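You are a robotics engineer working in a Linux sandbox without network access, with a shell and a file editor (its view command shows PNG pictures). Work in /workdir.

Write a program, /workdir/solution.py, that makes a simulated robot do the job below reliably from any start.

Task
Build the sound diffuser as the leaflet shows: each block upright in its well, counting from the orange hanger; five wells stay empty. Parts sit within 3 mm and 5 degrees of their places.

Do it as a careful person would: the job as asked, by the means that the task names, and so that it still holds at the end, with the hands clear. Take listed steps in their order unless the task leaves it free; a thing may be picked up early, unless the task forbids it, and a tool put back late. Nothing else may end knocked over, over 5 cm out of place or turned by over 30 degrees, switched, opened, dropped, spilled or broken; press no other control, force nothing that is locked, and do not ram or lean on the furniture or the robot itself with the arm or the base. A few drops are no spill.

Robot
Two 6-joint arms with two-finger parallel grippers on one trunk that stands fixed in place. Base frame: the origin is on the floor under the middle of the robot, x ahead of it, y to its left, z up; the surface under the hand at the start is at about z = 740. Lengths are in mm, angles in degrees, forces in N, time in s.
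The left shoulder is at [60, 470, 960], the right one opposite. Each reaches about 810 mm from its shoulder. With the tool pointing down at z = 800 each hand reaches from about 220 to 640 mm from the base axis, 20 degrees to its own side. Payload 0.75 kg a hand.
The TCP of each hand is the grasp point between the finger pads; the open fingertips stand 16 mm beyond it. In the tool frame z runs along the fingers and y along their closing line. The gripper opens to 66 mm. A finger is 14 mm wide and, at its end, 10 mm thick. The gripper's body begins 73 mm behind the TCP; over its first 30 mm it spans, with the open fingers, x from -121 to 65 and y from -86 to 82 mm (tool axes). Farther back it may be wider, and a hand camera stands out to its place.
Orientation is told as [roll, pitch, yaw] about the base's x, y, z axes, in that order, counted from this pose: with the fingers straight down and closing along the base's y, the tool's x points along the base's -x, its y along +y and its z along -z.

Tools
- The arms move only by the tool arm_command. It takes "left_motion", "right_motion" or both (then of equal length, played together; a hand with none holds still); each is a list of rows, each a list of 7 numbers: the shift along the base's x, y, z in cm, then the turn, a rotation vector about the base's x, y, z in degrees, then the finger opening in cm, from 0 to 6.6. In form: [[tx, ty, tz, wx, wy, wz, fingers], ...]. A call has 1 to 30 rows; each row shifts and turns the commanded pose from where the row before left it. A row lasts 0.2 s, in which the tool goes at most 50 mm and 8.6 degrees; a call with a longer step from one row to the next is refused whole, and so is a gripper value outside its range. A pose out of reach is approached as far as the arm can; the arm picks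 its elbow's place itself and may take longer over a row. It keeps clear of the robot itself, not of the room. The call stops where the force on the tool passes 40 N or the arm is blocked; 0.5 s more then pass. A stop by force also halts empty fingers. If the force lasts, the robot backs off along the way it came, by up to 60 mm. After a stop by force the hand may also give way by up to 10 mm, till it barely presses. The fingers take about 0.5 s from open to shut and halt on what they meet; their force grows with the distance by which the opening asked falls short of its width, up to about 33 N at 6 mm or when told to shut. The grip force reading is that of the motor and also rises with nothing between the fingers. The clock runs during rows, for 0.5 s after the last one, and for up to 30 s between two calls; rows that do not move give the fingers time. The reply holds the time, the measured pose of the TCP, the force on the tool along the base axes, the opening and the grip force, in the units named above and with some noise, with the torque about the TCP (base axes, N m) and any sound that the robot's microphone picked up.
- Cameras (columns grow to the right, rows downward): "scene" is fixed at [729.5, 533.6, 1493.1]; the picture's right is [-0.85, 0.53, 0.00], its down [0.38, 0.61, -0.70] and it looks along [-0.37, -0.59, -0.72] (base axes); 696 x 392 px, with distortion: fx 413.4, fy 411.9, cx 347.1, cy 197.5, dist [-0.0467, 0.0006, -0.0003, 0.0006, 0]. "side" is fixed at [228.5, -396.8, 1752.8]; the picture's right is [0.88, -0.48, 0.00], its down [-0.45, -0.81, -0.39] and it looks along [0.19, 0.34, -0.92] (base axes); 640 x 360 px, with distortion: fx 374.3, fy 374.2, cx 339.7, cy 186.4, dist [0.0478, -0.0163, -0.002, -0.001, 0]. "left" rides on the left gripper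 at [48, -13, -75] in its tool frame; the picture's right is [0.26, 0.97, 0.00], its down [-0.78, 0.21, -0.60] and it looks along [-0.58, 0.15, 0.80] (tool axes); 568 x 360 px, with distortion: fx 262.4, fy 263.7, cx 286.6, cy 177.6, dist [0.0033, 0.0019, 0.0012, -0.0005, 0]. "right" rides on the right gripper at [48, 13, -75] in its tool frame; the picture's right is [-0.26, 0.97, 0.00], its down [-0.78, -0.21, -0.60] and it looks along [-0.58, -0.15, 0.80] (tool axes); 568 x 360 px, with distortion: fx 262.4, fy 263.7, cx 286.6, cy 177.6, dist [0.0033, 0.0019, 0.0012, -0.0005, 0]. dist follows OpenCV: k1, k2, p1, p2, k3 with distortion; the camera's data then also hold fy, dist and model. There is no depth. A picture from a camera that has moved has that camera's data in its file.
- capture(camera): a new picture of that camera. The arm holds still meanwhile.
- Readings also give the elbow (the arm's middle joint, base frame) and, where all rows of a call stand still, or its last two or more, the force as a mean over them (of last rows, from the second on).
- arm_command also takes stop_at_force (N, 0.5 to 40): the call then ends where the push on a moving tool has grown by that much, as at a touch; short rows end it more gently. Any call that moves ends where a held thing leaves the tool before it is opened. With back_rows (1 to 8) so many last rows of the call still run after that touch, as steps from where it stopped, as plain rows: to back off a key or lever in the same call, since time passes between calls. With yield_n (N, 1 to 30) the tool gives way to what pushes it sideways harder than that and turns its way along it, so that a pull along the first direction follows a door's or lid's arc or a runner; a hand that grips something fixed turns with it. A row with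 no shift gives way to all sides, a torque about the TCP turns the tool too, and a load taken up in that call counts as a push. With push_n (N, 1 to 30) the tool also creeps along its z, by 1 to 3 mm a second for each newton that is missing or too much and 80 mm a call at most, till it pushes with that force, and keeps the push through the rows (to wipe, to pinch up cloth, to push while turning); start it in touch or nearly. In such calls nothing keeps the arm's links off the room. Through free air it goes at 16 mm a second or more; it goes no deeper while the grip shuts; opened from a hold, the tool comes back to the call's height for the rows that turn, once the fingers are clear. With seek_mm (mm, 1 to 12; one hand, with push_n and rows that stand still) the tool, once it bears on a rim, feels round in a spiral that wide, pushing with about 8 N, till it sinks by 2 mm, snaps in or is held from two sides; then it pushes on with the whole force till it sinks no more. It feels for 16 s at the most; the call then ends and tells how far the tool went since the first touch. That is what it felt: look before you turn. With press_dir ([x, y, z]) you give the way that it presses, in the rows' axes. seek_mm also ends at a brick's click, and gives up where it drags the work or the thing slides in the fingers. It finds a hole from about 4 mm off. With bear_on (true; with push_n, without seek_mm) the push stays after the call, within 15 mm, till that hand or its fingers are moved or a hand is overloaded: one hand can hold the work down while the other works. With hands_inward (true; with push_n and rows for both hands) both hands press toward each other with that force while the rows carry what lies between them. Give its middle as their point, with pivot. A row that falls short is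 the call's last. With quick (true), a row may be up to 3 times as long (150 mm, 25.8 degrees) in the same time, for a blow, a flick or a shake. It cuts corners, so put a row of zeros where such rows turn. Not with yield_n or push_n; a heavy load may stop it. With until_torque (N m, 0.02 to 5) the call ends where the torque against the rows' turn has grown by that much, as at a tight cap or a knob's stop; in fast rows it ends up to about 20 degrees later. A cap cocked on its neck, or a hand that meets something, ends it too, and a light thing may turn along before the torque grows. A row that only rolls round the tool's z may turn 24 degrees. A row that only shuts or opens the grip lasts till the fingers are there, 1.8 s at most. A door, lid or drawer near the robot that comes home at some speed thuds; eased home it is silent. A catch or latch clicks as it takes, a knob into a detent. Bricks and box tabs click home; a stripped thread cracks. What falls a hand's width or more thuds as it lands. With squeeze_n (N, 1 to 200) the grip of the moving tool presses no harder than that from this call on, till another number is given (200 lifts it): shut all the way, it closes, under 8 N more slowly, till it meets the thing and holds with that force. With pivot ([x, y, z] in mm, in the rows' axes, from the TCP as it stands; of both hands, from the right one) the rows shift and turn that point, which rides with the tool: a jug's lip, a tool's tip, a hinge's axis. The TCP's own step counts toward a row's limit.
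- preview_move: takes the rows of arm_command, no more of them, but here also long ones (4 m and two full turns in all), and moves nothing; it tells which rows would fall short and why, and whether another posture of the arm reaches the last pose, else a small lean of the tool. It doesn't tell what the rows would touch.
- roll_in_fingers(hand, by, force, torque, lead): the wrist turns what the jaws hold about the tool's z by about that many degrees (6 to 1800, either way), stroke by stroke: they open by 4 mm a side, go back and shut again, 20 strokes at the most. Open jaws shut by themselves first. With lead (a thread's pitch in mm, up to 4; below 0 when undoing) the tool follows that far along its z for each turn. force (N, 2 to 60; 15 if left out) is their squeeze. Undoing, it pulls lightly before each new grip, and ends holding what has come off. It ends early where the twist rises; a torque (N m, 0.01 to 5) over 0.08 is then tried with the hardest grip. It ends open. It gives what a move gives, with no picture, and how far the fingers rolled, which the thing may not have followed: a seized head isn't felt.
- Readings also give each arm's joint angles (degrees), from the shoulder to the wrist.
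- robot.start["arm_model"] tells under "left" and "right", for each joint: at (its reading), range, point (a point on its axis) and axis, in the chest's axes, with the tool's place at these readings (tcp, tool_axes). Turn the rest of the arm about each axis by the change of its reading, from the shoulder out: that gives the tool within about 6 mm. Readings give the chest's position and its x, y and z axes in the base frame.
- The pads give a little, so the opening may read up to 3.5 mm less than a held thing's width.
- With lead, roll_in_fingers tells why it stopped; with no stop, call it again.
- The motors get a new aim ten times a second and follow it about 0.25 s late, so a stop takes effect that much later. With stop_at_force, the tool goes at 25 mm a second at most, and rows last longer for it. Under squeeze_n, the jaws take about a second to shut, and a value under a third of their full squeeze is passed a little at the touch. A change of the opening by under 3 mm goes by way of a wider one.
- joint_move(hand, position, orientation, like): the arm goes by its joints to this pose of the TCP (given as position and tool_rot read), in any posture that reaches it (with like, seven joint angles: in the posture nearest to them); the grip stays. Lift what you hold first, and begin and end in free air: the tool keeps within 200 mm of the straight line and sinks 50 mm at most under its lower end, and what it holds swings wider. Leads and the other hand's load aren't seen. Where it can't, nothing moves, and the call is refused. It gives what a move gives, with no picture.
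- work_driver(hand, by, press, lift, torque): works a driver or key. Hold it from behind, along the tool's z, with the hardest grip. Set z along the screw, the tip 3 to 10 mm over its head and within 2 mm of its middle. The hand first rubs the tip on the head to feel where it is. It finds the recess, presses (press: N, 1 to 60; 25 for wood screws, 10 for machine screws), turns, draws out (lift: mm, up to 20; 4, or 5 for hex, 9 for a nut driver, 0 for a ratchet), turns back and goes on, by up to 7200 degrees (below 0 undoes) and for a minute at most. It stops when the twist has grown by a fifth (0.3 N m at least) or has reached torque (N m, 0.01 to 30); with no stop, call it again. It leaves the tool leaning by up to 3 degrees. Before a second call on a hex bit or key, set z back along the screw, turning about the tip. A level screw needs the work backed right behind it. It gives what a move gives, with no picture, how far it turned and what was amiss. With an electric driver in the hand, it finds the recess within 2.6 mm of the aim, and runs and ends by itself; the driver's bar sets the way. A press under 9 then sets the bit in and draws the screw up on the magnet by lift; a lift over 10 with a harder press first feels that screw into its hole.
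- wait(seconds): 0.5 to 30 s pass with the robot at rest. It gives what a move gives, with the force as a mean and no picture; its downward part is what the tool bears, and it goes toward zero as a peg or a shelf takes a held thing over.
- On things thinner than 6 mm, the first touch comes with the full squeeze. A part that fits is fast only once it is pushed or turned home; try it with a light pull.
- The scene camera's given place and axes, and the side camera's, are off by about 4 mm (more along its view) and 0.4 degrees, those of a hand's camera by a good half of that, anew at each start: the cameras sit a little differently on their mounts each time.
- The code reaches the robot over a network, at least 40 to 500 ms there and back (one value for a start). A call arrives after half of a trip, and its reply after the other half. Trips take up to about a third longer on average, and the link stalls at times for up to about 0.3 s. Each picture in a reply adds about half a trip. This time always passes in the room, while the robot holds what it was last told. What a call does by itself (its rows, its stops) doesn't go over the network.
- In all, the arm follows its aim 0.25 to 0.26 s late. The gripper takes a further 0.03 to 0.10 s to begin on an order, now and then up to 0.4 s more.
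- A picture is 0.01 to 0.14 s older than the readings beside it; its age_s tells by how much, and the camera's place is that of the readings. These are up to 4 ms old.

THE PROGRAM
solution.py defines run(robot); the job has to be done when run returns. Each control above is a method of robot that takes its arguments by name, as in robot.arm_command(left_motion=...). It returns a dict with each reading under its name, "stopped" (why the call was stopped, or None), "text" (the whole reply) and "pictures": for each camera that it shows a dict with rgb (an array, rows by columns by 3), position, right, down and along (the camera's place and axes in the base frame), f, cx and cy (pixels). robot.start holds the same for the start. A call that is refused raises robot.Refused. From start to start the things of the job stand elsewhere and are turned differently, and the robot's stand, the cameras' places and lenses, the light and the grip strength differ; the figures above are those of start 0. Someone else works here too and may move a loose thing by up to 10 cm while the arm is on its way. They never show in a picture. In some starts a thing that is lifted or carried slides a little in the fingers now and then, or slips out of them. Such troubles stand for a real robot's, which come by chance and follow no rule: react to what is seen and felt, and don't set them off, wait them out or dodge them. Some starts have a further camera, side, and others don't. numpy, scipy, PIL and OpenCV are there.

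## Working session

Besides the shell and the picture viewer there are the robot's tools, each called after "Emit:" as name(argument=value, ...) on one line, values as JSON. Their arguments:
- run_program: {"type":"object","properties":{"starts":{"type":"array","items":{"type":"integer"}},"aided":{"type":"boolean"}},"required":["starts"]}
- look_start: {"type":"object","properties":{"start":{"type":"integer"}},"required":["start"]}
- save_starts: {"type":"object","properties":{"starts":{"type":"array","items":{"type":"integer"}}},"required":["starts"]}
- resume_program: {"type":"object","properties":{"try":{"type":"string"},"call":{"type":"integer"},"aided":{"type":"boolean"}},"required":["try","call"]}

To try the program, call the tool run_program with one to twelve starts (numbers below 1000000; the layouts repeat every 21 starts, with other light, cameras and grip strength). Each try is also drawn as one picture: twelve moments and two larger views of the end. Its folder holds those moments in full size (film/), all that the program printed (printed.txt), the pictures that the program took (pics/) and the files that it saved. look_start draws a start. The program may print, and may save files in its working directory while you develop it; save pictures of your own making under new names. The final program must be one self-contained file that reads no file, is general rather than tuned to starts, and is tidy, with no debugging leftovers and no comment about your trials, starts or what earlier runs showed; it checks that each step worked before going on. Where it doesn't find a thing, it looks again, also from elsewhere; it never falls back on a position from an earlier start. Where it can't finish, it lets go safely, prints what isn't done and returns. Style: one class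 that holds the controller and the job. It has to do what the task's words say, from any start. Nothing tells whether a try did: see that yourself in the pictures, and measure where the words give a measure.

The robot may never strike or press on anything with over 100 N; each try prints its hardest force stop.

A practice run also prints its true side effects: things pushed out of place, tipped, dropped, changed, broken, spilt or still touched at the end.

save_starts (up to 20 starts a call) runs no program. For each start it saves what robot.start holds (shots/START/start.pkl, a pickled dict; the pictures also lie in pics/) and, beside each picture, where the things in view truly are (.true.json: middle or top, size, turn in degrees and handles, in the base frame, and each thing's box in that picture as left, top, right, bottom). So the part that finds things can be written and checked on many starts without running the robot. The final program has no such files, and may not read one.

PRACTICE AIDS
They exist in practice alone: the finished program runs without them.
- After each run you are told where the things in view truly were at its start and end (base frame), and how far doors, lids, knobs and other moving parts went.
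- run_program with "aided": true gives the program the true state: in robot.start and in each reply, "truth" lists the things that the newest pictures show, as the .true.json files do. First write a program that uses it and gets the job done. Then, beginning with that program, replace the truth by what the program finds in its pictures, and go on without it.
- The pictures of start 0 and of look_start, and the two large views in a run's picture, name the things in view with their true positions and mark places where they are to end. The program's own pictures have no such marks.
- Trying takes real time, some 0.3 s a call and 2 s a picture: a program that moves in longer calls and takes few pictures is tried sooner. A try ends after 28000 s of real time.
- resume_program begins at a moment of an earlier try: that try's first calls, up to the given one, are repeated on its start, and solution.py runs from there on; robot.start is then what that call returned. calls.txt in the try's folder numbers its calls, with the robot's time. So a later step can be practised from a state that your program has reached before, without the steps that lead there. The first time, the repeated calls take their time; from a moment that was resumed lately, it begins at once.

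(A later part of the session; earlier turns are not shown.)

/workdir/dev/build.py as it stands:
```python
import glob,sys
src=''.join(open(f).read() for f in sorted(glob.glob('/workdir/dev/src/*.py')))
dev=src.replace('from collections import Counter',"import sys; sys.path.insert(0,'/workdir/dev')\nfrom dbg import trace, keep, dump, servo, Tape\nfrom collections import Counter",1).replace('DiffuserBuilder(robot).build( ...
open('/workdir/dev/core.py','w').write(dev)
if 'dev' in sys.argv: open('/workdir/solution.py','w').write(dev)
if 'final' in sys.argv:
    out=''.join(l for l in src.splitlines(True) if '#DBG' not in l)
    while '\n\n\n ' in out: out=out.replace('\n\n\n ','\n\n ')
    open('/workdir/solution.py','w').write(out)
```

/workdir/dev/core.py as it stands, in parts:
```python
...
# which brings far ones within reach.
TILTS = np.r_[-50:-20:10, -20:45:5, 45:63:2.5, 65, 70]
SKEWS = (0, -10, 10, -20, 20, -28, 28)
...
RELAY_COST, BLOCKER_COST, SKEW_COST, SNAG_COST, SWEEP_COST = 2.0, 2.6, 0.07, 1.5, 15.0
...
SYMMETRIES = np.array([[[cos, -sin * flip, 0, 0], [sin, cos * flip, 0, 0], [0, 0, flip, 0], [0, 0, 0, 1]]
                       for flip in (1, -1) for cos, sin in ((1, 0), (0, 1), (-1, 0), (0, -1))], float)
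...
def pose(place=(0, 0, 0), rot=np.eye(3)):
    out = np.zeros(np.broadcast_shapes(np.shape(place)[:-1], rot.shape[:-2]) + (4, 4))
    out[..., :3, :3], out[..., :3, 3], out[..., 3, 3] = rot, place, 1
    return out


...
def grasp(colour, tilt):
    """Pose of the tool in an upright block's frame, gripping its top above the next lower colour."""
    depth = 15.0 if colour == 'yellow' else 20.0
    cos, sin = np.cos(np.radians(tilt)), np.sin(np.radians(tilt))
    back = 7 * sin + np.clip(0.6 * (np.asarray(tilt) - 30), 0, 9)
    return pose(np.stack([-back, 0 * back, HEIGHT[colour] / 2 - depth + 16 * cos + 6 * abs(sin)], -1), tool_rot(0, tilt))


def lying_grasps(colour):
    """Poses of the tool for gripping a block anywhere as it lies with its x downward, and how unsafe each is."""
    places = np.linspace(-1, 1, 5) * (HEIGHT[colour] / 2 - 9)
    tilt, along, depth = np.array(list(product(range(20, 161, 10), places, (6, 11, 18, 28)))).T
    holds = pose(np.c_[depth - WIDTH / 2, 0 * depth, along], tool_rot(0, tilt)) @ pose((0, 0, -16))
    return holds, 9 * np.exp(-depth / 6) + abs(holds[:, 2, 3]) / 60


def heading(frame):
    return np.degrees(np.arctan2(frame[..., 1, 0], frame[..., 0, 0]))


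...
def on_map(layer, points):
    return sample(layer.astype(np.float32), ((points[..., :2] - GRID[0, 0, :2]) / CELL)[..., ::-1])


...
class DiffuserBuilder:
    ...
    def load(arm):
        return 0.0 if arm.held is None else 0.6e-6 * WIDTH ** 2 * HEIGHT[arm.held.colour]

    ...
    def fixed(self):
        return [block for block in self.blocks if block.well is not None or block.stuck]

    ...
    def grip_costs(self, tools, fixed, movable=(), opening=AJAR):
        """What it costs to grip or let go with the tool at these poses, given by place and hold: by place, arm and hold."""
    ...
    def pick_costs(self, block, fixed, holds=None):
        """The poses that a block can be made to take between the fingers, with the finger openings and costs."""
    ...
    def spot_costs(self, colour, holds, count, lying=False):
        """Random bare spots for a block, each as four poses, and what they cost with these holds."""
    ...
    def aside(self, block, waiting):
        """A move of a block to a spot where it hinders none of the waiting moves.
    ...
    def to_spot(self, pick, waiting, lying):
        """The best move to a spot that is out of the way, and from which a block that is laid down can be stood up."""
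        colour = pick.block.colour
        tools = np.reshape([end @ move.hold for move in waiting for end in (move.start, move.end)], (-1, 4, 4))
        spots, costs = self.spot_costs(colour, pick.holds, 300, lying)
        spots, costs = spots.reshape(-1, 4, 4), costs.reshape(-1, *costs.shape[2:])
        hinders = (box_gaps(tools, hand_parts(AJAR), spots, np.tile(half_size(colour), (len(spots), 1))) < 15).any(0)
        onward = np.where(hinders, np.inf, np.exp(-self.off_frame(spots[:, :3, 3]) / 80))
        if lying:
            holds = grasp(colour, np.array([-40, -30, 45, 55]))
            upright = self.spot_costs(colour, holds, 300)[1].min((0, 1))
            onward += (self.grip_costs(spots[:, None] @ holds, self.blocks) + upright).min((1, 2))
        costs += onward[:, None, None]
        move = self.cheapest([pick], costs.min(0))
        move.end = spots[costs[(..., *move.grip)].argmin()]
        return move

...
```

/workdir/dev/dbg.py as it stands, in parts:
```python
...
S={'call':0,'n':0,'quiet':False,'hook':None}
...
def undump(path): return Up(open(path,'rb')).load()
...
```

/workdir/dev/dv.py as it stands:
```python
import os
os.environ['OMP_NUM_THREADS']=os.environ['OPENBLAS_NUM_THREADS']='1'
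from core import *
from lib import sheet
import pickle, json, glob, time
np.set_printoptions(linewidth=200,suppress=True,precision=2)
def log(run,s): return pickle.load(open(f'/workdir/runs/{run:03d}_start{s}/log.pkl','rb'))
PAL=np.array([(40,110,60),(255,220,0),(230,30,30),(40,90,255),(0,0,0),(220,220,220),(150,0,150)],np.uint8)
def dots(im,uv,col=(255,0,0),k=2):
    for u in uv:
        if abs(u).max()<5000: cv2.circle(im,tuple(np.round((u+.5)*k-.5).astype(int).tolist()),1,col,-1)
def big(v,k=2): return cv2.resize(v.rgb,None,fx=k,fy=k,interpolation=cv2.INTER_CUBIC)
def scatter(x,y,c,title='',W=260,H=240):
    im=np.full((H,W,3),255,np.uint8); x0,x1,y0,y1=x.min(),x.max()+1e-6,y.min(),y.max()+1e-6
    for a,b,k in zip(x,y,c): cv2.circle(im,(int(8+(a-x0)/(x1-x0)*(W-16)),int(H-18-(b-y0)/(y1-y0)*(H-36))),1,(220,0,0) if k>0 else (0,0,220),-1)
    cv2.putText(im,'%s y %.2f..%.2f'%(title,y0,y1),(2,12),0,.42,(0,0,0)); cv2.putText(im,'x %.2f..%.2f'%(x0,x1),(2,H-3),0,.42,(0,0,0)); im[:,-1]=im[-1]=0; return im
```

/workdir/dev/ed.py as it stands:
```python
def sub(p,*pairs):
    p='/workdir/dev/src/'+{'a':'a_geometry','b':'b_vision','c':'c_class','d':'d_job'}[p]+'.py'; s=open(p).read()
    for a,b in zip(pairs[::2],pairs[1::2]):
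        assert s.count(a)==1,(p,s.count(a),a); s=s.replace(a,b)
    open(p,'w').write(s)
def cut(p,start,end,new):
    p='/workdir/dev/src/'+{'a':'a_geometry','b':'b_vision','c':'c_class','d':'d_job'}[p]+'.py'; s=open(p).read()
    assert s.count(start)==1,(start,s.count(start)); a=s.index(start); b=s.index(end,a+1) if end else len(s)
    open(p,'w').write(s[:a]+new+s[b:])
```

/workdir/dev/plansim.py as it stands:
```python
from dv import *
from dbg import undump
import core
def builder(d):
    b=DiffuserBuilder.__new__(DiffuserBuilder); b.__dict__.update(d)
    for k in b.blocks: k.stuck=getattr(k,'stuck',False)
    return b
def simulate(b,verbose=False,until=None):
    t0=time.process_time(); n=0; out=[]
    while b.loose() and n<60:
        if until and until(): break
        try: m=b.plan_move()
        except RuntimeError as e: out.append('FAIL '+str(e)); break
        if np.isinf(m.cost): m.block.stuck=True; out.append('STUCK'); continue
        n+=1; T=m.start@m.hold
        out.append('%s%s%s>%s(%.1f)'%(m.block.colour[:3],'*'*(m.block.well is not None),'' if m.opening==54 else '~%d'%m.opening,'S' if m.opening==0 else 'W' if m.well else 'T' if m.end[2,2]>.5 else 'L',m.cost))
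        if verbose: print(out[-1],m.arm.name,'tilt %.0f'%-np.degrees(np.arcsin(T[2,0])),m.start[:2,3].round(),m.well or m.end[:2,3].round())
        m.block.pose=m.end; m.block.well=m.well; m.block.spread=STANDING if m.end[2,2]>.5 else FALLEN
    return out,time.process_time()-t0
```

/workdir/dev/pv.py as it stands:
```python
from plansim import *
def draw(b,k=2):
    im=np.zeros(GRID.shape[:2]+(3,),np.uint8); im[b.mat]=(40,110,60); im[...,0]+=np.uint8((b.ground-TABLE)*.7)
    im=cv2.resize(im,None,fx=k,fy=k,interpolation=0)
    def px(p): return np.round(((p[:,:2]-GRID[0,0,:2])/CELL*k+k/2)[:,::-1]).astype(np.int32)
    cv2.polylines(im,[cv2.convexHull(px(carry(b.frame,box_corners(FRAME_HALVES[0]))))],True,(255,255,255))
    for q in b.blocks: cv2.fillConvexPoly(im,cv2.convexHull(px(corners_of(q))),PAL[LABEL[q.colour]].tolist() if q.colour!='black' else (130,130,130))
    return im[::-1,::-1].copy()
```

```bash
cd /workdir/dev; cat > fh.py <<'E'
from plansim import *
import dbg; dbg.S['quiet']=True
for f,want in (('0',(317,-79)),('1',(566,316))):
  for run,kind,i,s in pickle.load(open(f'/tmp/bad{f}.pkl','rb')):
    b=builder(pickle.loads(s)); k=b.blocks[i]; p=k.pose
    if np.linalg.norm(p[:2,3]-want)>2: continue
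    print(run,k.colour,p.round(2),'frame',b.frame[:3,3],heading(b.frame))
    for o in b.blocks:
        if np.linalg.norm(o.pose[:2,3]-p[:2,3])<170: print('  ',o.colour,o.well,o.pose[:3,3].round())
    print('room',on_map(b.room,p[None,:3,3]),'ground',on_map(b.ground,p[None,:3,3]))
    pk=b.pick_costs(k,b.fixed()); print('pick up',pk.costs.min((0,2)))
    holds,r=lying_grasps(k.colour); pk=b.pick_costs(k,b.fixed(),holds); print('pick lying',pk.costs.min((0,2)))
    for t in range(3):
        m=b.aside(k,[]); print(m.cost,m.block is k)
E
python fh.py
```

```text
28 yellow [[  0.    -0.49   0.87 316.77]
 [  0.     0.87   0.49 -79.3 ]
 [ -1.     0.     0.   759.  ]
 [  0.     0.     0.     1.  ]] frame [466. -74. 769.] 0.0
   red None [ 323. -210.  767.]
   blue None [312.  59. 779.]
   yellow None [317. -79. 759.]
room [40.9] ground [740.]
pick up [  inf 14.31]
pick lying [7.9  0.01]
inf True
inf True
inf True
34 yellow [[  0.     0.24   0.97 565.53]
 [ -0.     0.97  -0.24 315.61]
 [ -1.     0.     0.   759.  ]
 [  0.     0.     0.     1.  ]] frame [468. 120. 769.] 0.0
   yellow None [566. 316. 759.]
   yellow None [501. 275. 754.]
   blue None [537. 408. 779.]
   blue None [709. 226. 779.]
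   yellow None [611. 414. 754.]
   yellow None [634. 324. 754.]
room [40.94] ground [740.]
pick up [17.5  inf]
pick lying [0.08  inf]
inf True
0.60669199749509 False
9.345640700729868 True
```

```bash
cd /workdir/dev; cat > e1.py <<'E'
from ed import *
sub('d','''np.array([-40, -30, 45, 55]))
            upright = self.spot_costs(colour, holds, 300)[1].min((0, 1))
            onward += (self.grip_costs(spots[:, None] @ holds, self.blocks) + upright).min((1, 2))
''','''np.array([-50, -40, -30, 30, 37, 45, 55]))
            upright = self.spot_costs(colour, holds, 500)[1].min((0, 1))
            onward += np.minimum((self.grip_costs(spots[:, None] @ holds, self.blocks) + upright).min((1, 2)), SWEEP_COST)
''')
E
python e1.py; python build.py; python fh.py | tail -22; cat dbg.py; cat ww.py; cat t_drag.py | head -40
```

```text
room [40.9] ground [740.]
pick up [  inf 14.31]
pick lying [7.9  0.01]
19.43732978400903 True
19.603459339781658 True
19.672770777061654 True
34 yellow [[  0.     0.24   0.97 565.53]
 [ -0.     0.97  -0.24 315.61]
 [ -1.     0.     0.   759.  ]
 [  0.     0.     0.     1.  ]] frame [468. 120. 769.] 0.0
   yellow None [566. 316. 759.]
   yellow None [501. 275. 754.]
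   blue None [537. 408. 779.]
   blue None [709. 226. 779.]
   yellow None [611. 414. 754.]
   yellow None [634. 324. 754.]
room [40.94] ground [740.]
pick up [17.5  inf]
pick lying [0.08  inf]
19.459664086484654 True
19.484794344491224 True
19.484794344491224 True
import os,pickle,time,io
os.environ['OMP_NUM_THREADS']=os.environ['OPENBLAS_NUM_THREADS']='1'
import numpy as np, cv2
cv2.setNumThreads(1)
np.set_printoptions(linewidth=250,suppress=True,precision=1)
LIVE='/runs/' in os.getcwd()
OUT=open('out.txt','w') if LIVE else None
S={'call':0,'n':0,'quiet':False,'hook':None}
import json
DROPS=json.load(open('/workdir/dev/drops.json')).get(os.getcwd().split('start')[-1],[]) if LIVE else []
S['move']=0; S['due']=None
def trace(*a):
    if a[0]=='MOVE': S['move']+=1; S['due']=None
    if a[0]=='  gripped': S['due']=dict(map(tuple,DROPS)).get(S['move'])
    if not S['quiet']: print('%4d'%S['call'],*a,file=OUT,flush=True)
class Pk(pickle.Pickler):
    def persistent_id(self,o): return 'robot' if isinstance(o,Tape) else None
    def reducer_override(self,o):
        if type(o).__name__=='DiffuserBuilder': return (dict,(list(o.__dict__.items()),))
        return NotImplemented
class Up(pickle.Unpickler):
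    def persistent_load(self,p): return None
def dump(name,o):
    if LIVE:
        with open('%s_%04d.pkl'%(name,S['call']),'wb') as f: Pk(f).dump(o)
def undump(path): return Up(open(path,'rb')).load()
def keep(b,view):
    view.call=S['call']
    if LIVE:
        os.makedirs('views',exist_ok=True)
        with open('views/%04d.pkl'%S['call'],'wb') as f: Pk(f).dump((view,b.frame,b.blocks,{n:{k:v for k,v in vars(a).items() if k!='sightings'} for n,a in b.arms.items()}))
class Tape:
    def __init__(s,robot): s.robot=robot; s.start=robot.start; s.Refused=robot.Refused
    def __getattr__(s,name):
        def call(**k):
            S['call']+=1
            if name=='arm_command' and S['due'] is not None:
                S['due']-=1
                if S['due']==0:
                    S['due']=None; (key,rows),=k.items()
                    r=s.robot.arm_command(**{key:rows[:min(len(rows)//2+1,22)]+[[0]*6+[5.0]]*3+[[0]*6+[2.8]]*4}); r=dict(r); r['stopped']='test drop'
                    trace('TESTDROP',r['text'][-200:].replace('\n',' | ')); return r
            r=getattr(s.robot,name)(**k)
            if r.get('stopped') or 'sound' in r.get('text','').lower() or 'short' in r.get('text','').lower(): trace('TEXT',name,r.get('stopped'),'|',[l for l in r['text'].split('\n') if not l.startswith(('left_','right_','chest','time_s'))])
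            return r
        return call
def servo(b,arm,rows,last,reply):
    if LIVE:
        with open('servo.pkl','ab') as f: pickle.dump((S['call'],arm.name,np.array(rows),last,arm.q,arm.read,arm.drag,arm.lead,arm.force,reply[arm.name+'_wrist_torque'],b.load(arm),arm.gap,reply[arm.name+'_grip_force'],reply['time_s']),f)
def restore(cls,robot,run,call):
    import glob
    f=[f for f in sorted(glob.glob(f'/workdir/runs/{run}/survey_*.pkl')) if int(f[-8:-4])<=call][-1]
    d,_=undump(f); b=cls.__new__(cls); b.__dict__.update(d); b.robot=Tape(robot); S['call']=call
    if int(f[-8:-4])<call:
        _,b.frame,b.blocks,A=undump(f'/workdir/runs/{run}/views/{call:04d}.pkl')
        for n,a in A.items(): vars(b.arms[n]).update(a)
    return b
from pv import *
import dbg,copy; dbg.S['quiet']=True
d,V=undump(sorted(glob.glob('../runs/021_start22/survey_*.pkl'))[0])
def state(n):
    b=builder(copy.deepcopy(d))
    for c in HEIGHT:
        for k,w in zip([k for k in b.blocks if k.colour==c],[WELLS[c][i] for i in (0,3,1,2,4)]):
            if n>0: k.well=w; k.pose=b.frame@in_well(w,c); n-=1
    b.map_room(V); return b
def sim(b,most=12):
    for _ in range(most):
        c=next(filter(b.open_wells,HEIGHT),None)
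        if c is None: print('DONE',end=''); break
        t=time.process_time()
        try: m=b.plan_move(c)
        except RuntimeError as e: print('FAIL',e,end=''); break
        print('%s%s>%s(%.0fs)'%(m.block.colour,'*'*int(b.off_frame(m.start[:3,3])<0),m.well or 'T',time.process_time()-t),end=' ',flush=True)
        m.block.pose=m.end; m.block.well=m.well; m.block.spread=STANDING
    print()
if sys.argv[1]=='a':
  for w,corner in (((0,3),(-1,0)),((1,4),(0,1)),((2,2),(0,1)),((3,1),(1,0)),((3,3),(-1,0))):
    b=state(2); k=next(k for k in b.blocks if k.well is None and k.colour=='yellow')
    k.pose=b.frame@in_well(w,'yellow',0,corner,4,9,14); k.spread=FALLEN; sim(b,4)
else:
  for c,w in (('yellow',(2,3)),('red',(2,1)),('blue',(1,2))):
    b=state(20); k=next(k for k in b.blocks if k.well==w); k.well=None; k.pose=pose((400,-230,TABLE+HEIGHT[c]/2)); sim(b,24)

def run(robot):
    from dbg import restore
    b=restore(DiffuserBuilder,robot,'026_start1',282)
    def refind(k,place,arm):
        V=[b.look_at(arm,np.r_[place[:2],TABLE],y*arm.side,t,990) for y,t in ((0,0),(60,0),(30,20))]; V=[v for v in V if v is not None]
        f=find_fallen(V,k.colour,np.r_[place[:2],TABLE+19],b.around(k),b.rng); trace('  refound',f.pose[:3,3],f.pose[:3,2],f.votes); return f
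    for arm,colour,p in ((b.arms['left'],'blue',np.array([475,200,740.])),):
        hand=int(arm.name=='right')
        rad=np.degrees(np.arctan2(*(p-arm.shoulder)[1::-1]))
        spots=pose((*p[:2],TABLE+19),spin(2,np.arange(0,360,30))@spin(1,90))
        k=min([k for k in b.blocks if k.colour==colour],key=lambda k:k.pose[0,3])
        c=b.grip_costs(grasp(colour,TILTS),spots,b.others(k))
        m=b.cheapest([b.pick_costs(k)],c.min(0)); spot=m.end=spots[c[(...,*m.grip)].argmin()]; trace('cost',m.cost,m.grip)
        b.pick(m); b.set_down(arm,spot); k.spread=FALLEN
        for tilt,way in ((0,0),(0,180),(0,90),(0,-90),(60,0),(60,180),(60,-90),(35,90),(70,0),(70,180)):
            f=refind(k,k.pose[:3,3],arm); k.pose=f.pose
            top=np.r_[k.pose[:2,3],corners_of(k)[:,2].max()+3+7*np.sin(np.radians(tilt))]
            sh=spin(2,rad+way)@[40,0,0]
            H=inv(k.pose)@pose(top,tool_rot(rad+np.arange(-90,91,15),np.full(13,tilt)))@pose((0,0,-16))
            c=b.grip_costs(H,np.array([k.pose,pose(sh)@k.pose]),b.others(k),opening=0)[:,hand].sum(0)
            m=Record(arm=arm,block=k,start=k.pose,end=pose(sh)@k.pose,hold=H[c.argmin()],opening=0.0)
            trace('DRAG',tilt,way,'yaw',c.argmin()*15-90,'from',k.pose[:3,3],k.pose[:3,2],'to',m.end[:3,3])
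            if not np.isfinite(c.min()): trace('skip'); continue
            try: b.drag(m); k.pose=pose(sh*.7)@k.pose
            except RuntimeError as e: trace('TROUBLE',e); arm.opening=AJAR; b.glide(arm,raised(b.tool(arm),40))
        refind(k,k.pose[:3,3],arm)
    b.finish()
```

```bash
cd /workdir/dev; cat > e1.py <<'E'
from ed import *
sub('d','''            holds = grasp(colour, np.array([-50, -40, -30, 30, 37, 45, 55]))
''','''            holds = np.r_[grasp(colour, np.array([30, 37, 45, 55])), SYMMETRIES[2] @ grasp(colour, np.array([-30, -40, -50]))]
''')
E
python e1.py; python build.py; python fh.py | grep -E "True|False"; sed -i 's/c=next(filter(b.open_wells,HEIGHT),None)/c=b.loose() or None/; s/b.plan_move(c)/b.plan_move()/' ww.py; cat pv.py | head -5; sed -i "s/^from pv import \*/from plansim import */" ww.py; sed -i "s/        print('%s%s>%s(%.0fs)'/        if np.isinf(m.cost): print('STUCK',end=' '); m.block.stuck=True; continue\n        print('%s%s>%s(%.0fs)'/" ww.py;  (timeout 500 python ww.py a > /tmp/a.txt 2>&1 & timeout 500 python ww.py b > /tmp/b.txt 2>&1; wait); cat /tmp/a.txt /tmp/b.txt
```

```text
19.43732978400903 True
19.603459339781658 True
19.672770777061654 True
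19.459664086484654 True
19.484794344491224 True
19.484794344491224 True
from plansim import *
def draw(b,k=2):
    im=np.zeros(GRID.shape[:2]+(3,),np.uint8); im[b.mat]=(40,110,60); im[...,0]+=np.uint8((b.ground-TABLE)*.7)
    im=cv2.resize(im,None,fx=k,fy=k,interpolation=0)
    def px(p): return np.round(((p[:,:2]-GRID[0,0,:2])/CELL*k+k/2)[:,::-1]).astype(np.int32)
blue>T(9s) yellow*>T(5s) blue>T(8s) yellow>(2, 3)(3s) 
blue>T(7s) yellow*>T(5s) blue>T(6s) yellow>(2, 3)(2s) 
blue>T(8s) yellow*>T(6s) blue>T(7s) yellow>(2, 3)(3s) 
blue>T(11s) yellow*>T(7s) blue>T(8s) yellow>(2, 3)(2s) 
blue>T(10s) yellow*>T(6s) blue>T(8s) yellow>(2, 3)(3s) 
black*>T(12s) blue*>T(11s) black*>T(7s) yellow>(2, 3)(0s) blue>(2, 4)(0s) black>(3, 4)(0s) black>(4, 2)(0s) DONE
red>T(9s) black*>T(6s) red>(2, 1)(0s) black>(2, 0)(0s) DONE
blue>T(2s) blue>(1, 2)(0s) DONE
```

```bash
cd /workdir/dev; cat >> fh.py <<'E'
    T=np.array([-50,-40,-30,30,37,45,55]); print(b.spot_costs('yellow',grasp('yellow',T),500)[1].min((0,1)))
    print(b.spot_costs('yellow',grasp('yellow',TILTS),500)[1].min((0,1)).round(1),TILTS)
    holds = np.r_[grasp('yellow', np.array([30, 37, 45, 55])), SYMMETRIES[2] @ grasp('yellow', np.array([-30, -40, -50]))]
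    print(b.spot_costs('yellow',holds,500,True)[1].min((0,1)))
E
python fh.py | grep -v "^   "
```

```text
28 yellow [[  0.    -0.49   0.87 316.77]
 [  0.     0.87   0.49 -79.3 ]
 [ -1.     0.     0.   759.  ]
 [  0.     0.     0.     1.  ]] frame [466. -74. 769.] 0.0
room [40.9] ground [740.]
pick up [  inf 14.31]
pick lying [7.9  0.01]
19.43732978400903 True
19.603459339781658 True
19.672770777061654 True
[[ inf 0.76 0.44 0.14 0.19 0.37 0.6 ]
 [ inf  inf 0.63 0.2  0.41 0.61  inf]]
[[inf 0.8 0.4 0.2 0.1 0.1 0.  0.  0.  0.  0.1 0.1 0.1 0.1 0.2 0.2 0.4 0.4 0.5 0.5 0.6 0.7 0.8 inf inf inf]
 [inf inf 0.6 0.4 0.3 0.2 0.1 0.  0.  0.1 0.1 0.1 0.2 0.3 inf inf inf inf inf inf inf inf inf inf inf inf]] [-50.  -40.  -30.  -20.  -15.  -10.   -5.    0.    5.   10.   15.   20.   25.   30.   35.   40.   45.   47.5  50.   52.5  55.   57.5  60.   62.5  65.   70. ]
[[ inf  inf 1.01 0.58  inf 0.53 0.29]
 [ inf  inf  inf 0.76  inf  inf  inf]]
34 yellow [[  0.     0.24   0.97 565.53]
 [ -0.     0.97  -0.24 315.61]
 [ -1.     0.     0.   759.  ]
 [  0.     0.     0.     1.  ]] frame [468. 120. 769.] 0.0
room [40.94] ground [740.]
pick up [17.5  inf]
pick lying [0.08  inf]
19.459664086484654 True
19.484794344491224 True
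19.484794344491224 True
[[ inf 0.85 0.45 0.14 0.19 0.38  inf]
 [ inf 0.76 0.44 0.17 0.27 0.42 0.63]]
[[inf 0.8 0.5 0.2 0.1 0.1 0.  0.  0.  0.  0.1 0.1 0.1 0.2 0.2 0.2 0.4 inf inf inf inf inf inf inf inf inf]
 [inf 0.8 0.4 0.2 0.1 0.1 0.  0.  0.  0.  0.1 0.1 0.1 0.1 0.2 0.3 0.4 0.5 0.6 0.7 0.7 0.8 1.  inf inf inf]] [-50.  -40.  -30.  -20.  -15.  -10.   -5.    0.    5.   10.   15.   20.   25.   30.   35.   40.   45.   47.5  50.   52.5  55.   57.5  60.   62.5  65.   70. ]
[[ inf  inf  inf 0.68  inf  inf 0.28]
 [ inf  inf 1.01 0.58  inf 0.68 0.35]]
```

```bash
cd /workdir/dev; cat > e1.py <<'E'
from ed import *
sub('d','''np.array([30, 37, 45, 55])), SYMMETRIES[2] @ grasp(colour, np.array([-30, -40, -50]))]''','''np.arange(35, 56, 5)), SYMMETRIES[2] @ grasp(colour, np.arange(-50, -34, 5))]''')
sub('a','TILTS = np.r_[-50:-20:10, -20:45:5, 45:63:2.5, 65, 70]','TILTS = np.r_[-50:45:5, 45:63:2.5, 65, 70]')
E
python e1.py; python build.py; cat > fi.py <<'E'
from plansim import *
import dbg; dbg.S['quiet']=True
for f,want in ((sys.argv[1],{'0':(317,-79),'1':(566,316)}[sys.argv[1]]),):
  for run,kind,i,s in pickle.load(open(f'/tmp/bad{f}.pkl','rb')):
    b=builder(pickle.loads(s)); k=b.blocks[i]; p=k.pose
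    if np.linalg.norm(p[:2,3]-want)>2: continue
    print(simulate(b,True,until=lambda:k.stuck or k.well is not None or (k.pose is not p and k.pose[2,2]>.5)))
E
cat > fj.py <<'E'
from plansim import *
import dbg,glob; dbg.S['quiet']=True
runs=sorted(glob.glob('../runs/021_start*')+glob.glob('../runs/022_start*')+glob.glob('../runs/023_start*'))[int(sys.argv[1])::2]
for r in runs:
    d,_=undump(sorted(glob.glob(r+'/survey_*.pkl'))[0]); b=builder(d)
    if len(b.blocks)<20: print(r,len(b.blocks)); continue
    out,t=simulate(b); print(r[8:],len(out),'%.0fs'%t,'max %.1f'%max(float(o.split('(')[1][:-1]) for o in out if '(' in o),[o for o in out if '>W' not in o or '~' in o],flush=True)
E
(python fi.py 0; timeout 500 python fj.py 0) > /tmp/a.txt 2>&1 & (python fi.py 1; timeout 500 python fj.py 1) > /tmp/b.txt 2>&1; wait; cut -c1-260 /tmp/a.txt /tmp/b.txt
```

```text
yel>L(19.4) right tilt -0 [317. -79.] [ 592. -404.]
bla>T(0.6) right tilt 15 [ 611. -303.] [ 316. -108.]
red>T(0.5) right tilt -10 [ 530. -350.] [ 396. -324.]
yel>T(1.6) right tilt 55 [ 592. -404.] [ 532. -328.]
(['yel>L(19.4)', 'bla>T(0.6)', 'red>T(0.5)', 'yel>T(1.6)'], 25.512689036)
021_start22 25 50s max 2.3 ['blu>T(0.3)', 'blu>T(0.3)', 'red>T(2.3)', 'bla>T(1.4)', 'bla>T(2.2)']
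021_start24 24 59s max 4.7 ['blu>T(0.3)', 'yel~64>T(4.7)', 'red~64>T(4.5)', 'blu>T(2.1)']
021_start26 23 49s max 5.1 ['bla>T(0.6)', 'yel>T(5.1)', 'blu>T(2.2)']
021_start28 24 54s max 3.0 ['red>T(0.9)', 'yel~64>T(2.6)', 'yel>T(3.0)', 'blu>T(0.3)']
022_start29 22 49s max 0.9 ['bla>T(0.0)', 'bla>T(0.0)']
022_start32 24 51s max 2.6 ['yel>T(1.4)', 'yel>T(2.6)', 'blu>T(0.1)', 'blu>T(2.1)', 'blu~59>W(1.5)', 'bla~59>W(2.6)']
022_start35 25 62s max 2.6 ['yel>T(2.6)', 'red>T(1.8)', 'blu>T(0.2)', 'blu>T(1.2)', 'bla>T(2.2)']
022_start37 25 49s max 3.1 ['bla>T(0.0)', 'yel>T(2.9)', 'blu>T(0.1)', 'yel~64>W(2.7)', 'bla~64>T(3.1)', 'bla>T(2.2)']
022_start39 23 38s max 2.6 ['bla>T(0.1)', 'blu>T(2.2)', 'blu>T(2.6)']
../runs/022_start41 19
Traceback (most recent call last):
  File "/workdir/dev/fj.py", line 5, in <module>
    d,_=undump(sorted(glob.glob(r+'/survey_*.pkl'))[0]); b=builder(d)
               ~~~~~~~~~~~~~~~~~~~~~~~~~~~~~~~~~~~~^^^
IndexError: list index out of range
yel>L(19.5) left tilt -0 [566. 316.] [472. 376.]
blu>T(0.2) left tilt 0 [537. 408.] [328. 360.]
yel>T(0.3) left tilt 10 [634. 324.] [560. 348.]
bla>T(0.0) right tilt -0 [357. -65.] [ 568. -444.]
yel~64>T(3.1) left tilt -45 [473. 381.] [424. -92.]
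(['yel>L(19.5)', 'blu>T(0.2)', 'yel>T(0.3)', 'bla>T(0.0)', 'yel~64>T(3.1)'], 30.035130626)
021_start23 25 57s max 10.7 ['yel>T(2.7)', 'yel>T(2.6)', 'blu>T(0.9)', 'yel~59>T(10.7)', 'yel>T(4.6)', 'blu~64>W(2.5)']
021_start25 26 59s max 5.4 ['yel>T(5.4)', 'bla>T(0.2)', 'yel~59>W(1.7)', 'blu>T(0.1)', 'red>T(2.3)', 'red>T(2.3)', 'blu~59>W(1.9)', 'bla>T(2.2)']
021_start27 26 61s max 3.1 ['yel>T(3.1)', 'red~59>T(2.2)', 'yel~64>T(2.5)', 'blu>T(0.2)', 'yel>T(2.8)', 'blu>T(2.3)']
021_start30 24 51s max 2.2 ['blu>T(0.1)', 'blu>T(0.2)', 'bla>T(0.1)', 'blu>T(2.2)']
022_start31 22 35s max 2.4 ['yel>T(2.3)', 'yel>T(2.4)']
022_start34 24 34s max 3.2 ['red>T(2.3)', 'red>T(3.2)', 'bla>T(0.1)', 'red>T(2.4)']
022_start36 23 44s max 2.3 ['yel~59>T(2.2)', 'yel>T(2.3)', 'blu>T(2.1)']
022_start38 24 46s max 3.3 ['blu>T(0.2)', 'bla>T(0.2)', 'blu~59>W(1.9)', 'bla>T(1.2)', 'bla>T(2.2)']
022_start40 23 51s max 3.1 ['yel>T(3.1)', 'red>T(2.8)', 'bla>T(0.1)']
```

```bash
cd /workdir/dev; python build.py dev; cat ins.py | head -30; ls ../runs | tail -8; pgrep -af python | head
```

```text
import sys,re,glob
# one line per move
for run in sys.argv[1:]:
  for d in sorted(glob.glob(f'/workdir/runs/{run}*')):
    print('==',d.split('/')[-1]); line=''
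    for l in open(d+'/out.txt'):
        w=l.split()
        if len(w)<2: continue
        k=w[1]
        if k=='MOVE':
            if line: print(line)
            m=re.match(r'\s*(\d+) MOVE (\w+) (\w)\w+ tilt (\S+) open (\S+) from .* to (\(\(\d, \d\)|\[.*\]) ?',l)
            line='%s %s %s t%d%s %s:'%(m[1],m[2],m[3],float(m[4]),'' if m[5]=='54.0' else ' sk',m[6].replace('((','(') if m[6][0]=='(' else 'table')
        elif k=='hover': line+=' h'
        elif k=='dip': line+='.'
        elif k=='slide': line+='s%.0f'%float(re.search(r'depth (\S+)',l)[1])
        elif k=='down': line+='D%.0f'%float(re.search(r'depth (\S+)',l)[1])
        elif k=='upright': line+=' U%.0f'%float(re.search(r'depth (\S+)',l)[1])
        elif k=='grip' and 'SLID' in l: line+=' <%s>'%re.search(r'slide (\S+)',l)[1]
        elif k=='TROUBLE': line+=' !'+' '.join(w[2:])[:50]+'@'+w[0]
        elif k=='survey': line+=' S'+''.join(re.findall(r'\d',l.split('survey')[1]))
    print(line)
022_start41
022_start54
023_start42
023_start43
024_start1
025_start1
026_start1
027_start1
```

```bash
cd /workdir/dev; echo '{"3": [[2,2],[8,1],[14,2],[22,1]], "8": [[3,1],[7,2],[15,2],[21,2]], "12": [[1,2],[9,2],[16,1],[23,2]], "16": [[4,2],[10,2],[17,2],[24,1]]}' > drops.json; rm -rf ../runs/00*/views ../runs/01*/views; du -sh ../runs
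```

```text
6.6G	../runs
```

Emit:
run_program(starts=[3,8,12,16], aided=true)

```text
start 3: the program ran to its end; ended at 3605 s after 1736 calls; force stops 0; side effects: block yellow on the floor; picture: runs/028_start3/film.png
truly, at the start (base frame, mm): diffuser block middle [629.0, 250.0, 780.0], turned 130.0 degrees; diffuser block middle [553.0, -206.0, 767.0], turned -85.0 degrees; diffuser block middle [385.0, -294.0, 792.0], turned -9.0 degrees; diffuser block middle [469.0, 168.0, 755.0], turned -147.0 degrees; diffuser block middle [315.0, -29.0, 755.0], turned -158.0 degrees; diffuser block middle [482.0, -289.0, 792.0], turned -156.0 degrees; diffuser block middle [301.0, 75.0, 780.0], turned -13.0 degrees; diffuser block middle [435.0, -219.0, 767.0], turned 17.0 degrees; diffuser block middle [315.0, -109.0, 792.0], turned -82.0 degrees; diffuser block middle [684.0, -80.0, 767.0], turned -1.0 degrees; diffuser block middle [366.0, 154.0, 755.0], turned 153.0 degrees; diffuser block middle [495.0, 250.0, 780.0], turned -135.0 degrees; diffuser block middle [595.0, 122.0, 780.0], turned -10.0 degrees; diffuser block middle [352.0, 309.0, 755.0], turned 178.0 degrees; diffuser block middle [618.0, -314.0, 767.0], turned -48.0 degrees; diffuser block middle [489.0, -387.0, 792.0], turned -55.0 degrees
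truly, at the end (base frame, mm): diffuser block middle [551.0, 54.0, 798.0], turned 179.0 degrees; diffuser block middle [422.0, -70.0, 785.0], turned -1.0 degrees; diffuser block middle [421.0, -112.0, 810.0], turned -1.0 degrees; diffuser block middle [508.0, 55.0, 773.0], turned 179.0 degrees; diffuser block middle [359.0, 47.0, 15.0], turned 139.0 degrees; diffuser block middle [467.0, 56.0, 810.0], turned 89.0 degrees; diffuser block middle [507.0, -30.0, 798.0], turned -92.0 degrees; diffuser block middle [465.0, 14.0, 785.0], turned 179.0 degrees; diffuser block middle [508.0, 13.0, 810.0], turned -91.0 degrees; diffuser block middle [383.0, 58.0, 785.0], turned -91.0 degrees; diffuser block middle [547.0, -114.0, 773.0], turned -91.0 degrees; diffuser block middle [424.0, 15.0, 798.0], turned 179.0 degrees; diffuser block middle [464.0, -112.0, 798.0], turned 179.0 degrees; diffuser block middle [423.0, -28.0, 773.0], turned 179.0 degrees; diffuser block middle [550.0, -30.0, 785.0], turned -1.0 degrees; diffuser block middle [549.0, -72.0, 810.0], turned -91.0 degrees
Trouble: the right arm fell short: test drop.
Trouble: the right arm fell short: test drop.
Trouble: the right arm fell short: test drop.
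Trouble: the right arm fell short: test drop.
Not done: these wells (row, column) are not filled: {'yellow': [(4, 1)], 'red': [], 'blue': [], 'black': []}

start 8: the program ran to its end; ended at 2551 s after 1146 calls; force stops 0; side effects: none; picture: runs/028_start8/film.png
truly, at the start (base frame, mm): diffuser block middle [399.0, 249.0, 780.0], turned -177.0 degrees; diffuser block middle [420.0, -250.0, 767.0], turned 28.0 degrees; diffuser block middle [335.0, -312.0, 792.0], turned 35.0 degrees; diffuser block middle [310.0, 61.0, 755.0], turned -180.0 degrees; diffuser block middle [487.0, 218.0, 755.0], turned -60.0 degrees; diffuser block middle [320.0, -1.0, 792.0], turned 160.0 degrees; diffuser block middle [430.0, 318.0, 780.0], turned 39.0 degrees; diffuser block middle [629.0, -151.0, 767.0], turned 165.0 degrees; diffuser block middle [314.0, -110.0, 792.0], turned -16.0 degrees; diffuser block middle [569.0, -236.0, 767.0], turned 175.0 degrees; diffuser block middle [530.0, -130.0, 755.0], turned -139.0 degrees; diffuser block middle [575.0, 218.0, 780.0], turned 104.0 degrees; diffuser block middle [357.0, 182.0, 780.0], turned 69.0 degrees; diffuser block middle [657.0, 297.0, 755.0], turned 12.0 degrees; diffuser block middle [674.0, 95.0, 767.0], turned 66.0 degrees; diffuser block middle [389.0, -159.0, 792.0], turned -128.0 degrees
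truly, at the end (base frame, mm): diffuser block middle [420.0, 62.0, 798.0], turned -91.0 degrees; diffuser block middle [379.0, 104.0, 785.0], turned -1.0 degrees; diffuser block middle [419.0, -65.0, 810.0], turned -1.0 degrees; diffuser block middle [377.0, 63.0, 773.0], turned 179.0 degrees; diffuser block middle [420.0, 20.0, 773.0], turned -91.0 degrees; diffuser block middle [504.0, 60.0, 810.0], turned 179.0 degrees; diffuser block middle [547.0, 102.0, 798.0], turned 90.0 degrees; diffuser block middle [462.0, 61.0, 785.0], turned -91.0 degrees; diffuser block middle [462.0, 103.0, 810.0], turned 89.0 degrees; diffuser block middle [419.0, -22.0, 785.0], turned -91.0 degrees; diffuser block middle [545.0, -66.0, 773.0], turned -91.0 degrees; diffuser block middle [504.0, 18.0, 798.0], turned -91.0 degrees; diffuser block middle [461.0, -65.0, 798.0], turned -91.0 degrees; diffuser block middle [461.0, -23.0, 773.0], turned -91.0 degrees; diffuser block middle [546.0, 18.0, 785.0], turned 90.0 degrees; diffuser block middle [378.0, 20.0, 810.0], turned -91.0 degrees
Trouble: the right arm fell short: stopped in row 10 (right hand): the held thing left the tool; the commanded pose is now the measured one.
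Trouble: the right arm fell short: test drop.
Trouble: the left arm fell short: test drop.
Trouble: the left arm fell short: test drop.
Trouble: the right arm fell short: test drop.
The diffuser is complete.

start 12: the program ran to its end; ended at 3656 s after 1641 calls; force stops 0; side effects: block blue on the floor; picture: runs/028_start12/film.png
truly, at the start (base frame, mm): diffuser block middle [373.0, 204.0, 780.0], turned 172.0 degrees; diffuser block middle [343.0, -196.0, 767.0], turned -46.0 degrees; diffuser block middle [410.0, -236.0, 792.0], turned -98.0 degrees; diffuser block middle [312.0, 125.0, 755.0], turned -27.0 degrees; diffuser block middle [624.0, 173.0, 755.0], turned -16.0 degrees; diffuser block middle [705.0, -216.0, 792.0], turned -155.0 degrees; diffuser block middle [304.0, 38.0, 780.0], turned 152.0 degrees; diffuser block middle [307.0, -72.0, 767.0], turned -88.0 degrees; diffuser block middle [551.0, -349.0, 792.0], turned 105.0 degrees; diffuser block middle [495.0, -262.0, 767.0], turned -70.0 degrees; diffuser block middle [455.0, 207.0, 755.0], turned 59.0 degrees; diffuser block middle [685.0, 89.0, 780.0], turned -160.0 degrees; diffuser block middle [540.0, 201.0, 780.0], turned -157.0 degrees; diffuser block middle [698.0, 242.0, 755.0], turned -25.0 degrees; diffuser block middle [452.0, -132.0, 767.0], turned -101.0 degrees; diffuser block middle [330.0, -316.0, 792.0], turned 172.0 degrees
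truly, at the end (base frame, mm): diffuser block middle [549.0, 104.0, 798.0], turned 179.0 degrees; diffuser block middle [419.0, -19.0, 785.0], turned -1.0 degrees; diffuser block middle [545.0, -22.0, 810.0], turned -1.0 degrees; diffuser block middle [545.0, -64.0, 773.0], turned -91.0 degrees; diffuser block middle [379.0, 66.0, 773.0], turned -91.0 degrees; diffuser block middle [377.0, 23.0, 810.0], turned 179.0 degrees; diffuser block middle [461.0, -63.0, 798.0], turned 89.0 degrees; diffuser block middle [547.0, 20.0, 785.0], turned -91.0 degrees; diffuser block middle [463.0, 106.0, 810.0], turned 179.0 degrees; diffuser block middle [463.0, 64.0, 785.0], turned -1.0 degrees; diffuser block middle [420.0, 22.0, 773.0], turned -1.0 degrees; diffuser block middle [36.0, -270.0, 19.0], turned 105.0 degrees; diffuser block middle [504.0, 21.0, 798.0], turned -91.0 degrees; diffuser block middle [506.0, 106.0, 773.0], turned -1.0 degrees; diffuser block middle [380.0, 108.0, 785.0], turned -1.0 degrees; diffuser block middle [419.0, -62.0, 810.0], turned 89.0 degrees
Trouble: the right arm fell short: test drop.
Trouble: the left arm fell short: test drop.
Trouble: the right arm fell short: test drop.
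Trouble: the left arm fell short: stopped in row 9 (left hand): the held thing left the tool; the commanded pose is now the measured one.
Trouble: the right arm fell short: test drop.
Not done: these wells (row, column) are not filled: {'yellow': [], 'red': [], 'blue': [(4, 3)], 'black': []}

start 16: the program ran to its end; ended at 4818 s after 1940 calls; force stops 0; side effects: block red on the floor; block blue on the floor; picture: runs/028_start16/film.png
truly, at the start (base frame, mm): diffuser block middle [433.0, 266.0, 780.0], turned -138.0 degrees; diffuser block middle [468.0, -146.0, 767.0], turned -144.0 degrees; diffuser block middle [310.0, -84.0, 792.0], turned -151.0 degrees; diffuser block middle [313.0, -4.0, 755.0], turned 135.0 degrees; diffuser block middle [413.0, 357.0, 755.0], turned -103.0 degrees; diffuser block middle [619.0, -166.0, 792.0], turned -4.0 degrees; diffuser block middle [308.0, 65.0, 780.0], turned 53.0 degrees; diffuser block middle [336.0, -223.0, 767.0], turned 153.0 degrees; diffuser block middle [457.0, -300.0, 792.0], turned -52.0 degrees; diffuser block middle [692.0, -285.0, 767.0], turned -86.0 degrees; diffuser block middle [647.0, 106.0, 755.0], turned -80.0 degrees; diffuser block middle [340.0, 324.0, 780.0], turned 125.0 degrees; diffuser block middle [575.0, 253.0, 780.0], turned -79.0 degrees; diffuser block middle [563.0, 181.0, 755.0], turned -90.0 degrees; diffuser block middle [471.0, -229.0, 767.0], turned -62.0 degrees; diffuser block middle [539.0, -293.0, 792.0], turned 99.0 degrees
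truly, at the end (base frame, mm): diffuser block middle [548.0, 106.0, 798.0], turned -89.0 degrees; diffuser block middle [423.0, -22.0, 785.0], turned -179.0 degrees; diffuser block middle [424.0, -65.0, 810.0], turned 91.0 degrees; diffuser block middle [550.0, -63.0, 773.0], turned 1.0 degrees; diffuser block middle [423.0, 19.0, 773.0], turned -89.0 degrees; diffuser block middle [549.0, -21.0, 810.0], turned 1.0 degrees; diffuser block middle [466.0, -65.0, 798.0], turned 0.0 degrees; diffuser block middle [-28.0, -345.0, 19.0], turned 117.0 degrees; diffuser block middle [463.0, 104.0, 810.0], turned 1.0 degrees; diffuser block middle [508.0, -64.0, 785.0], turned -90.0 degrees; diffuser block middle [380.0, 61.0, 773.0], turned 1.0 degrees; diffuser block middle [422.0, 61.0, 798.0], turned 91.0 degrees; diffuser block middle [225.0, 413.0, 19.0], turned 163.0 degrees; diffuser block middle [465.0, -22.0, 773.0], turned 91.0 degrees; diffuser block middle [464.0, 62.0, 785.0], turned 91.0 degrees; diffuser block middle [506.0, 62.0, 810.0], turned 91.0 degrees
Trouble: the left arm fell short: test drop.
Trouble: the left arm fell short: test drop.
Trouble: something on the table has been moved.
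Trouble: the right arm fell short: test drop.
Trouble: the left arm fell short: test drop.
Not done: these wells (row, column) are not filled: {'yellow': [], 'red': [(4, 0)], 'blue': [(4, 3)], 'black': []}
```

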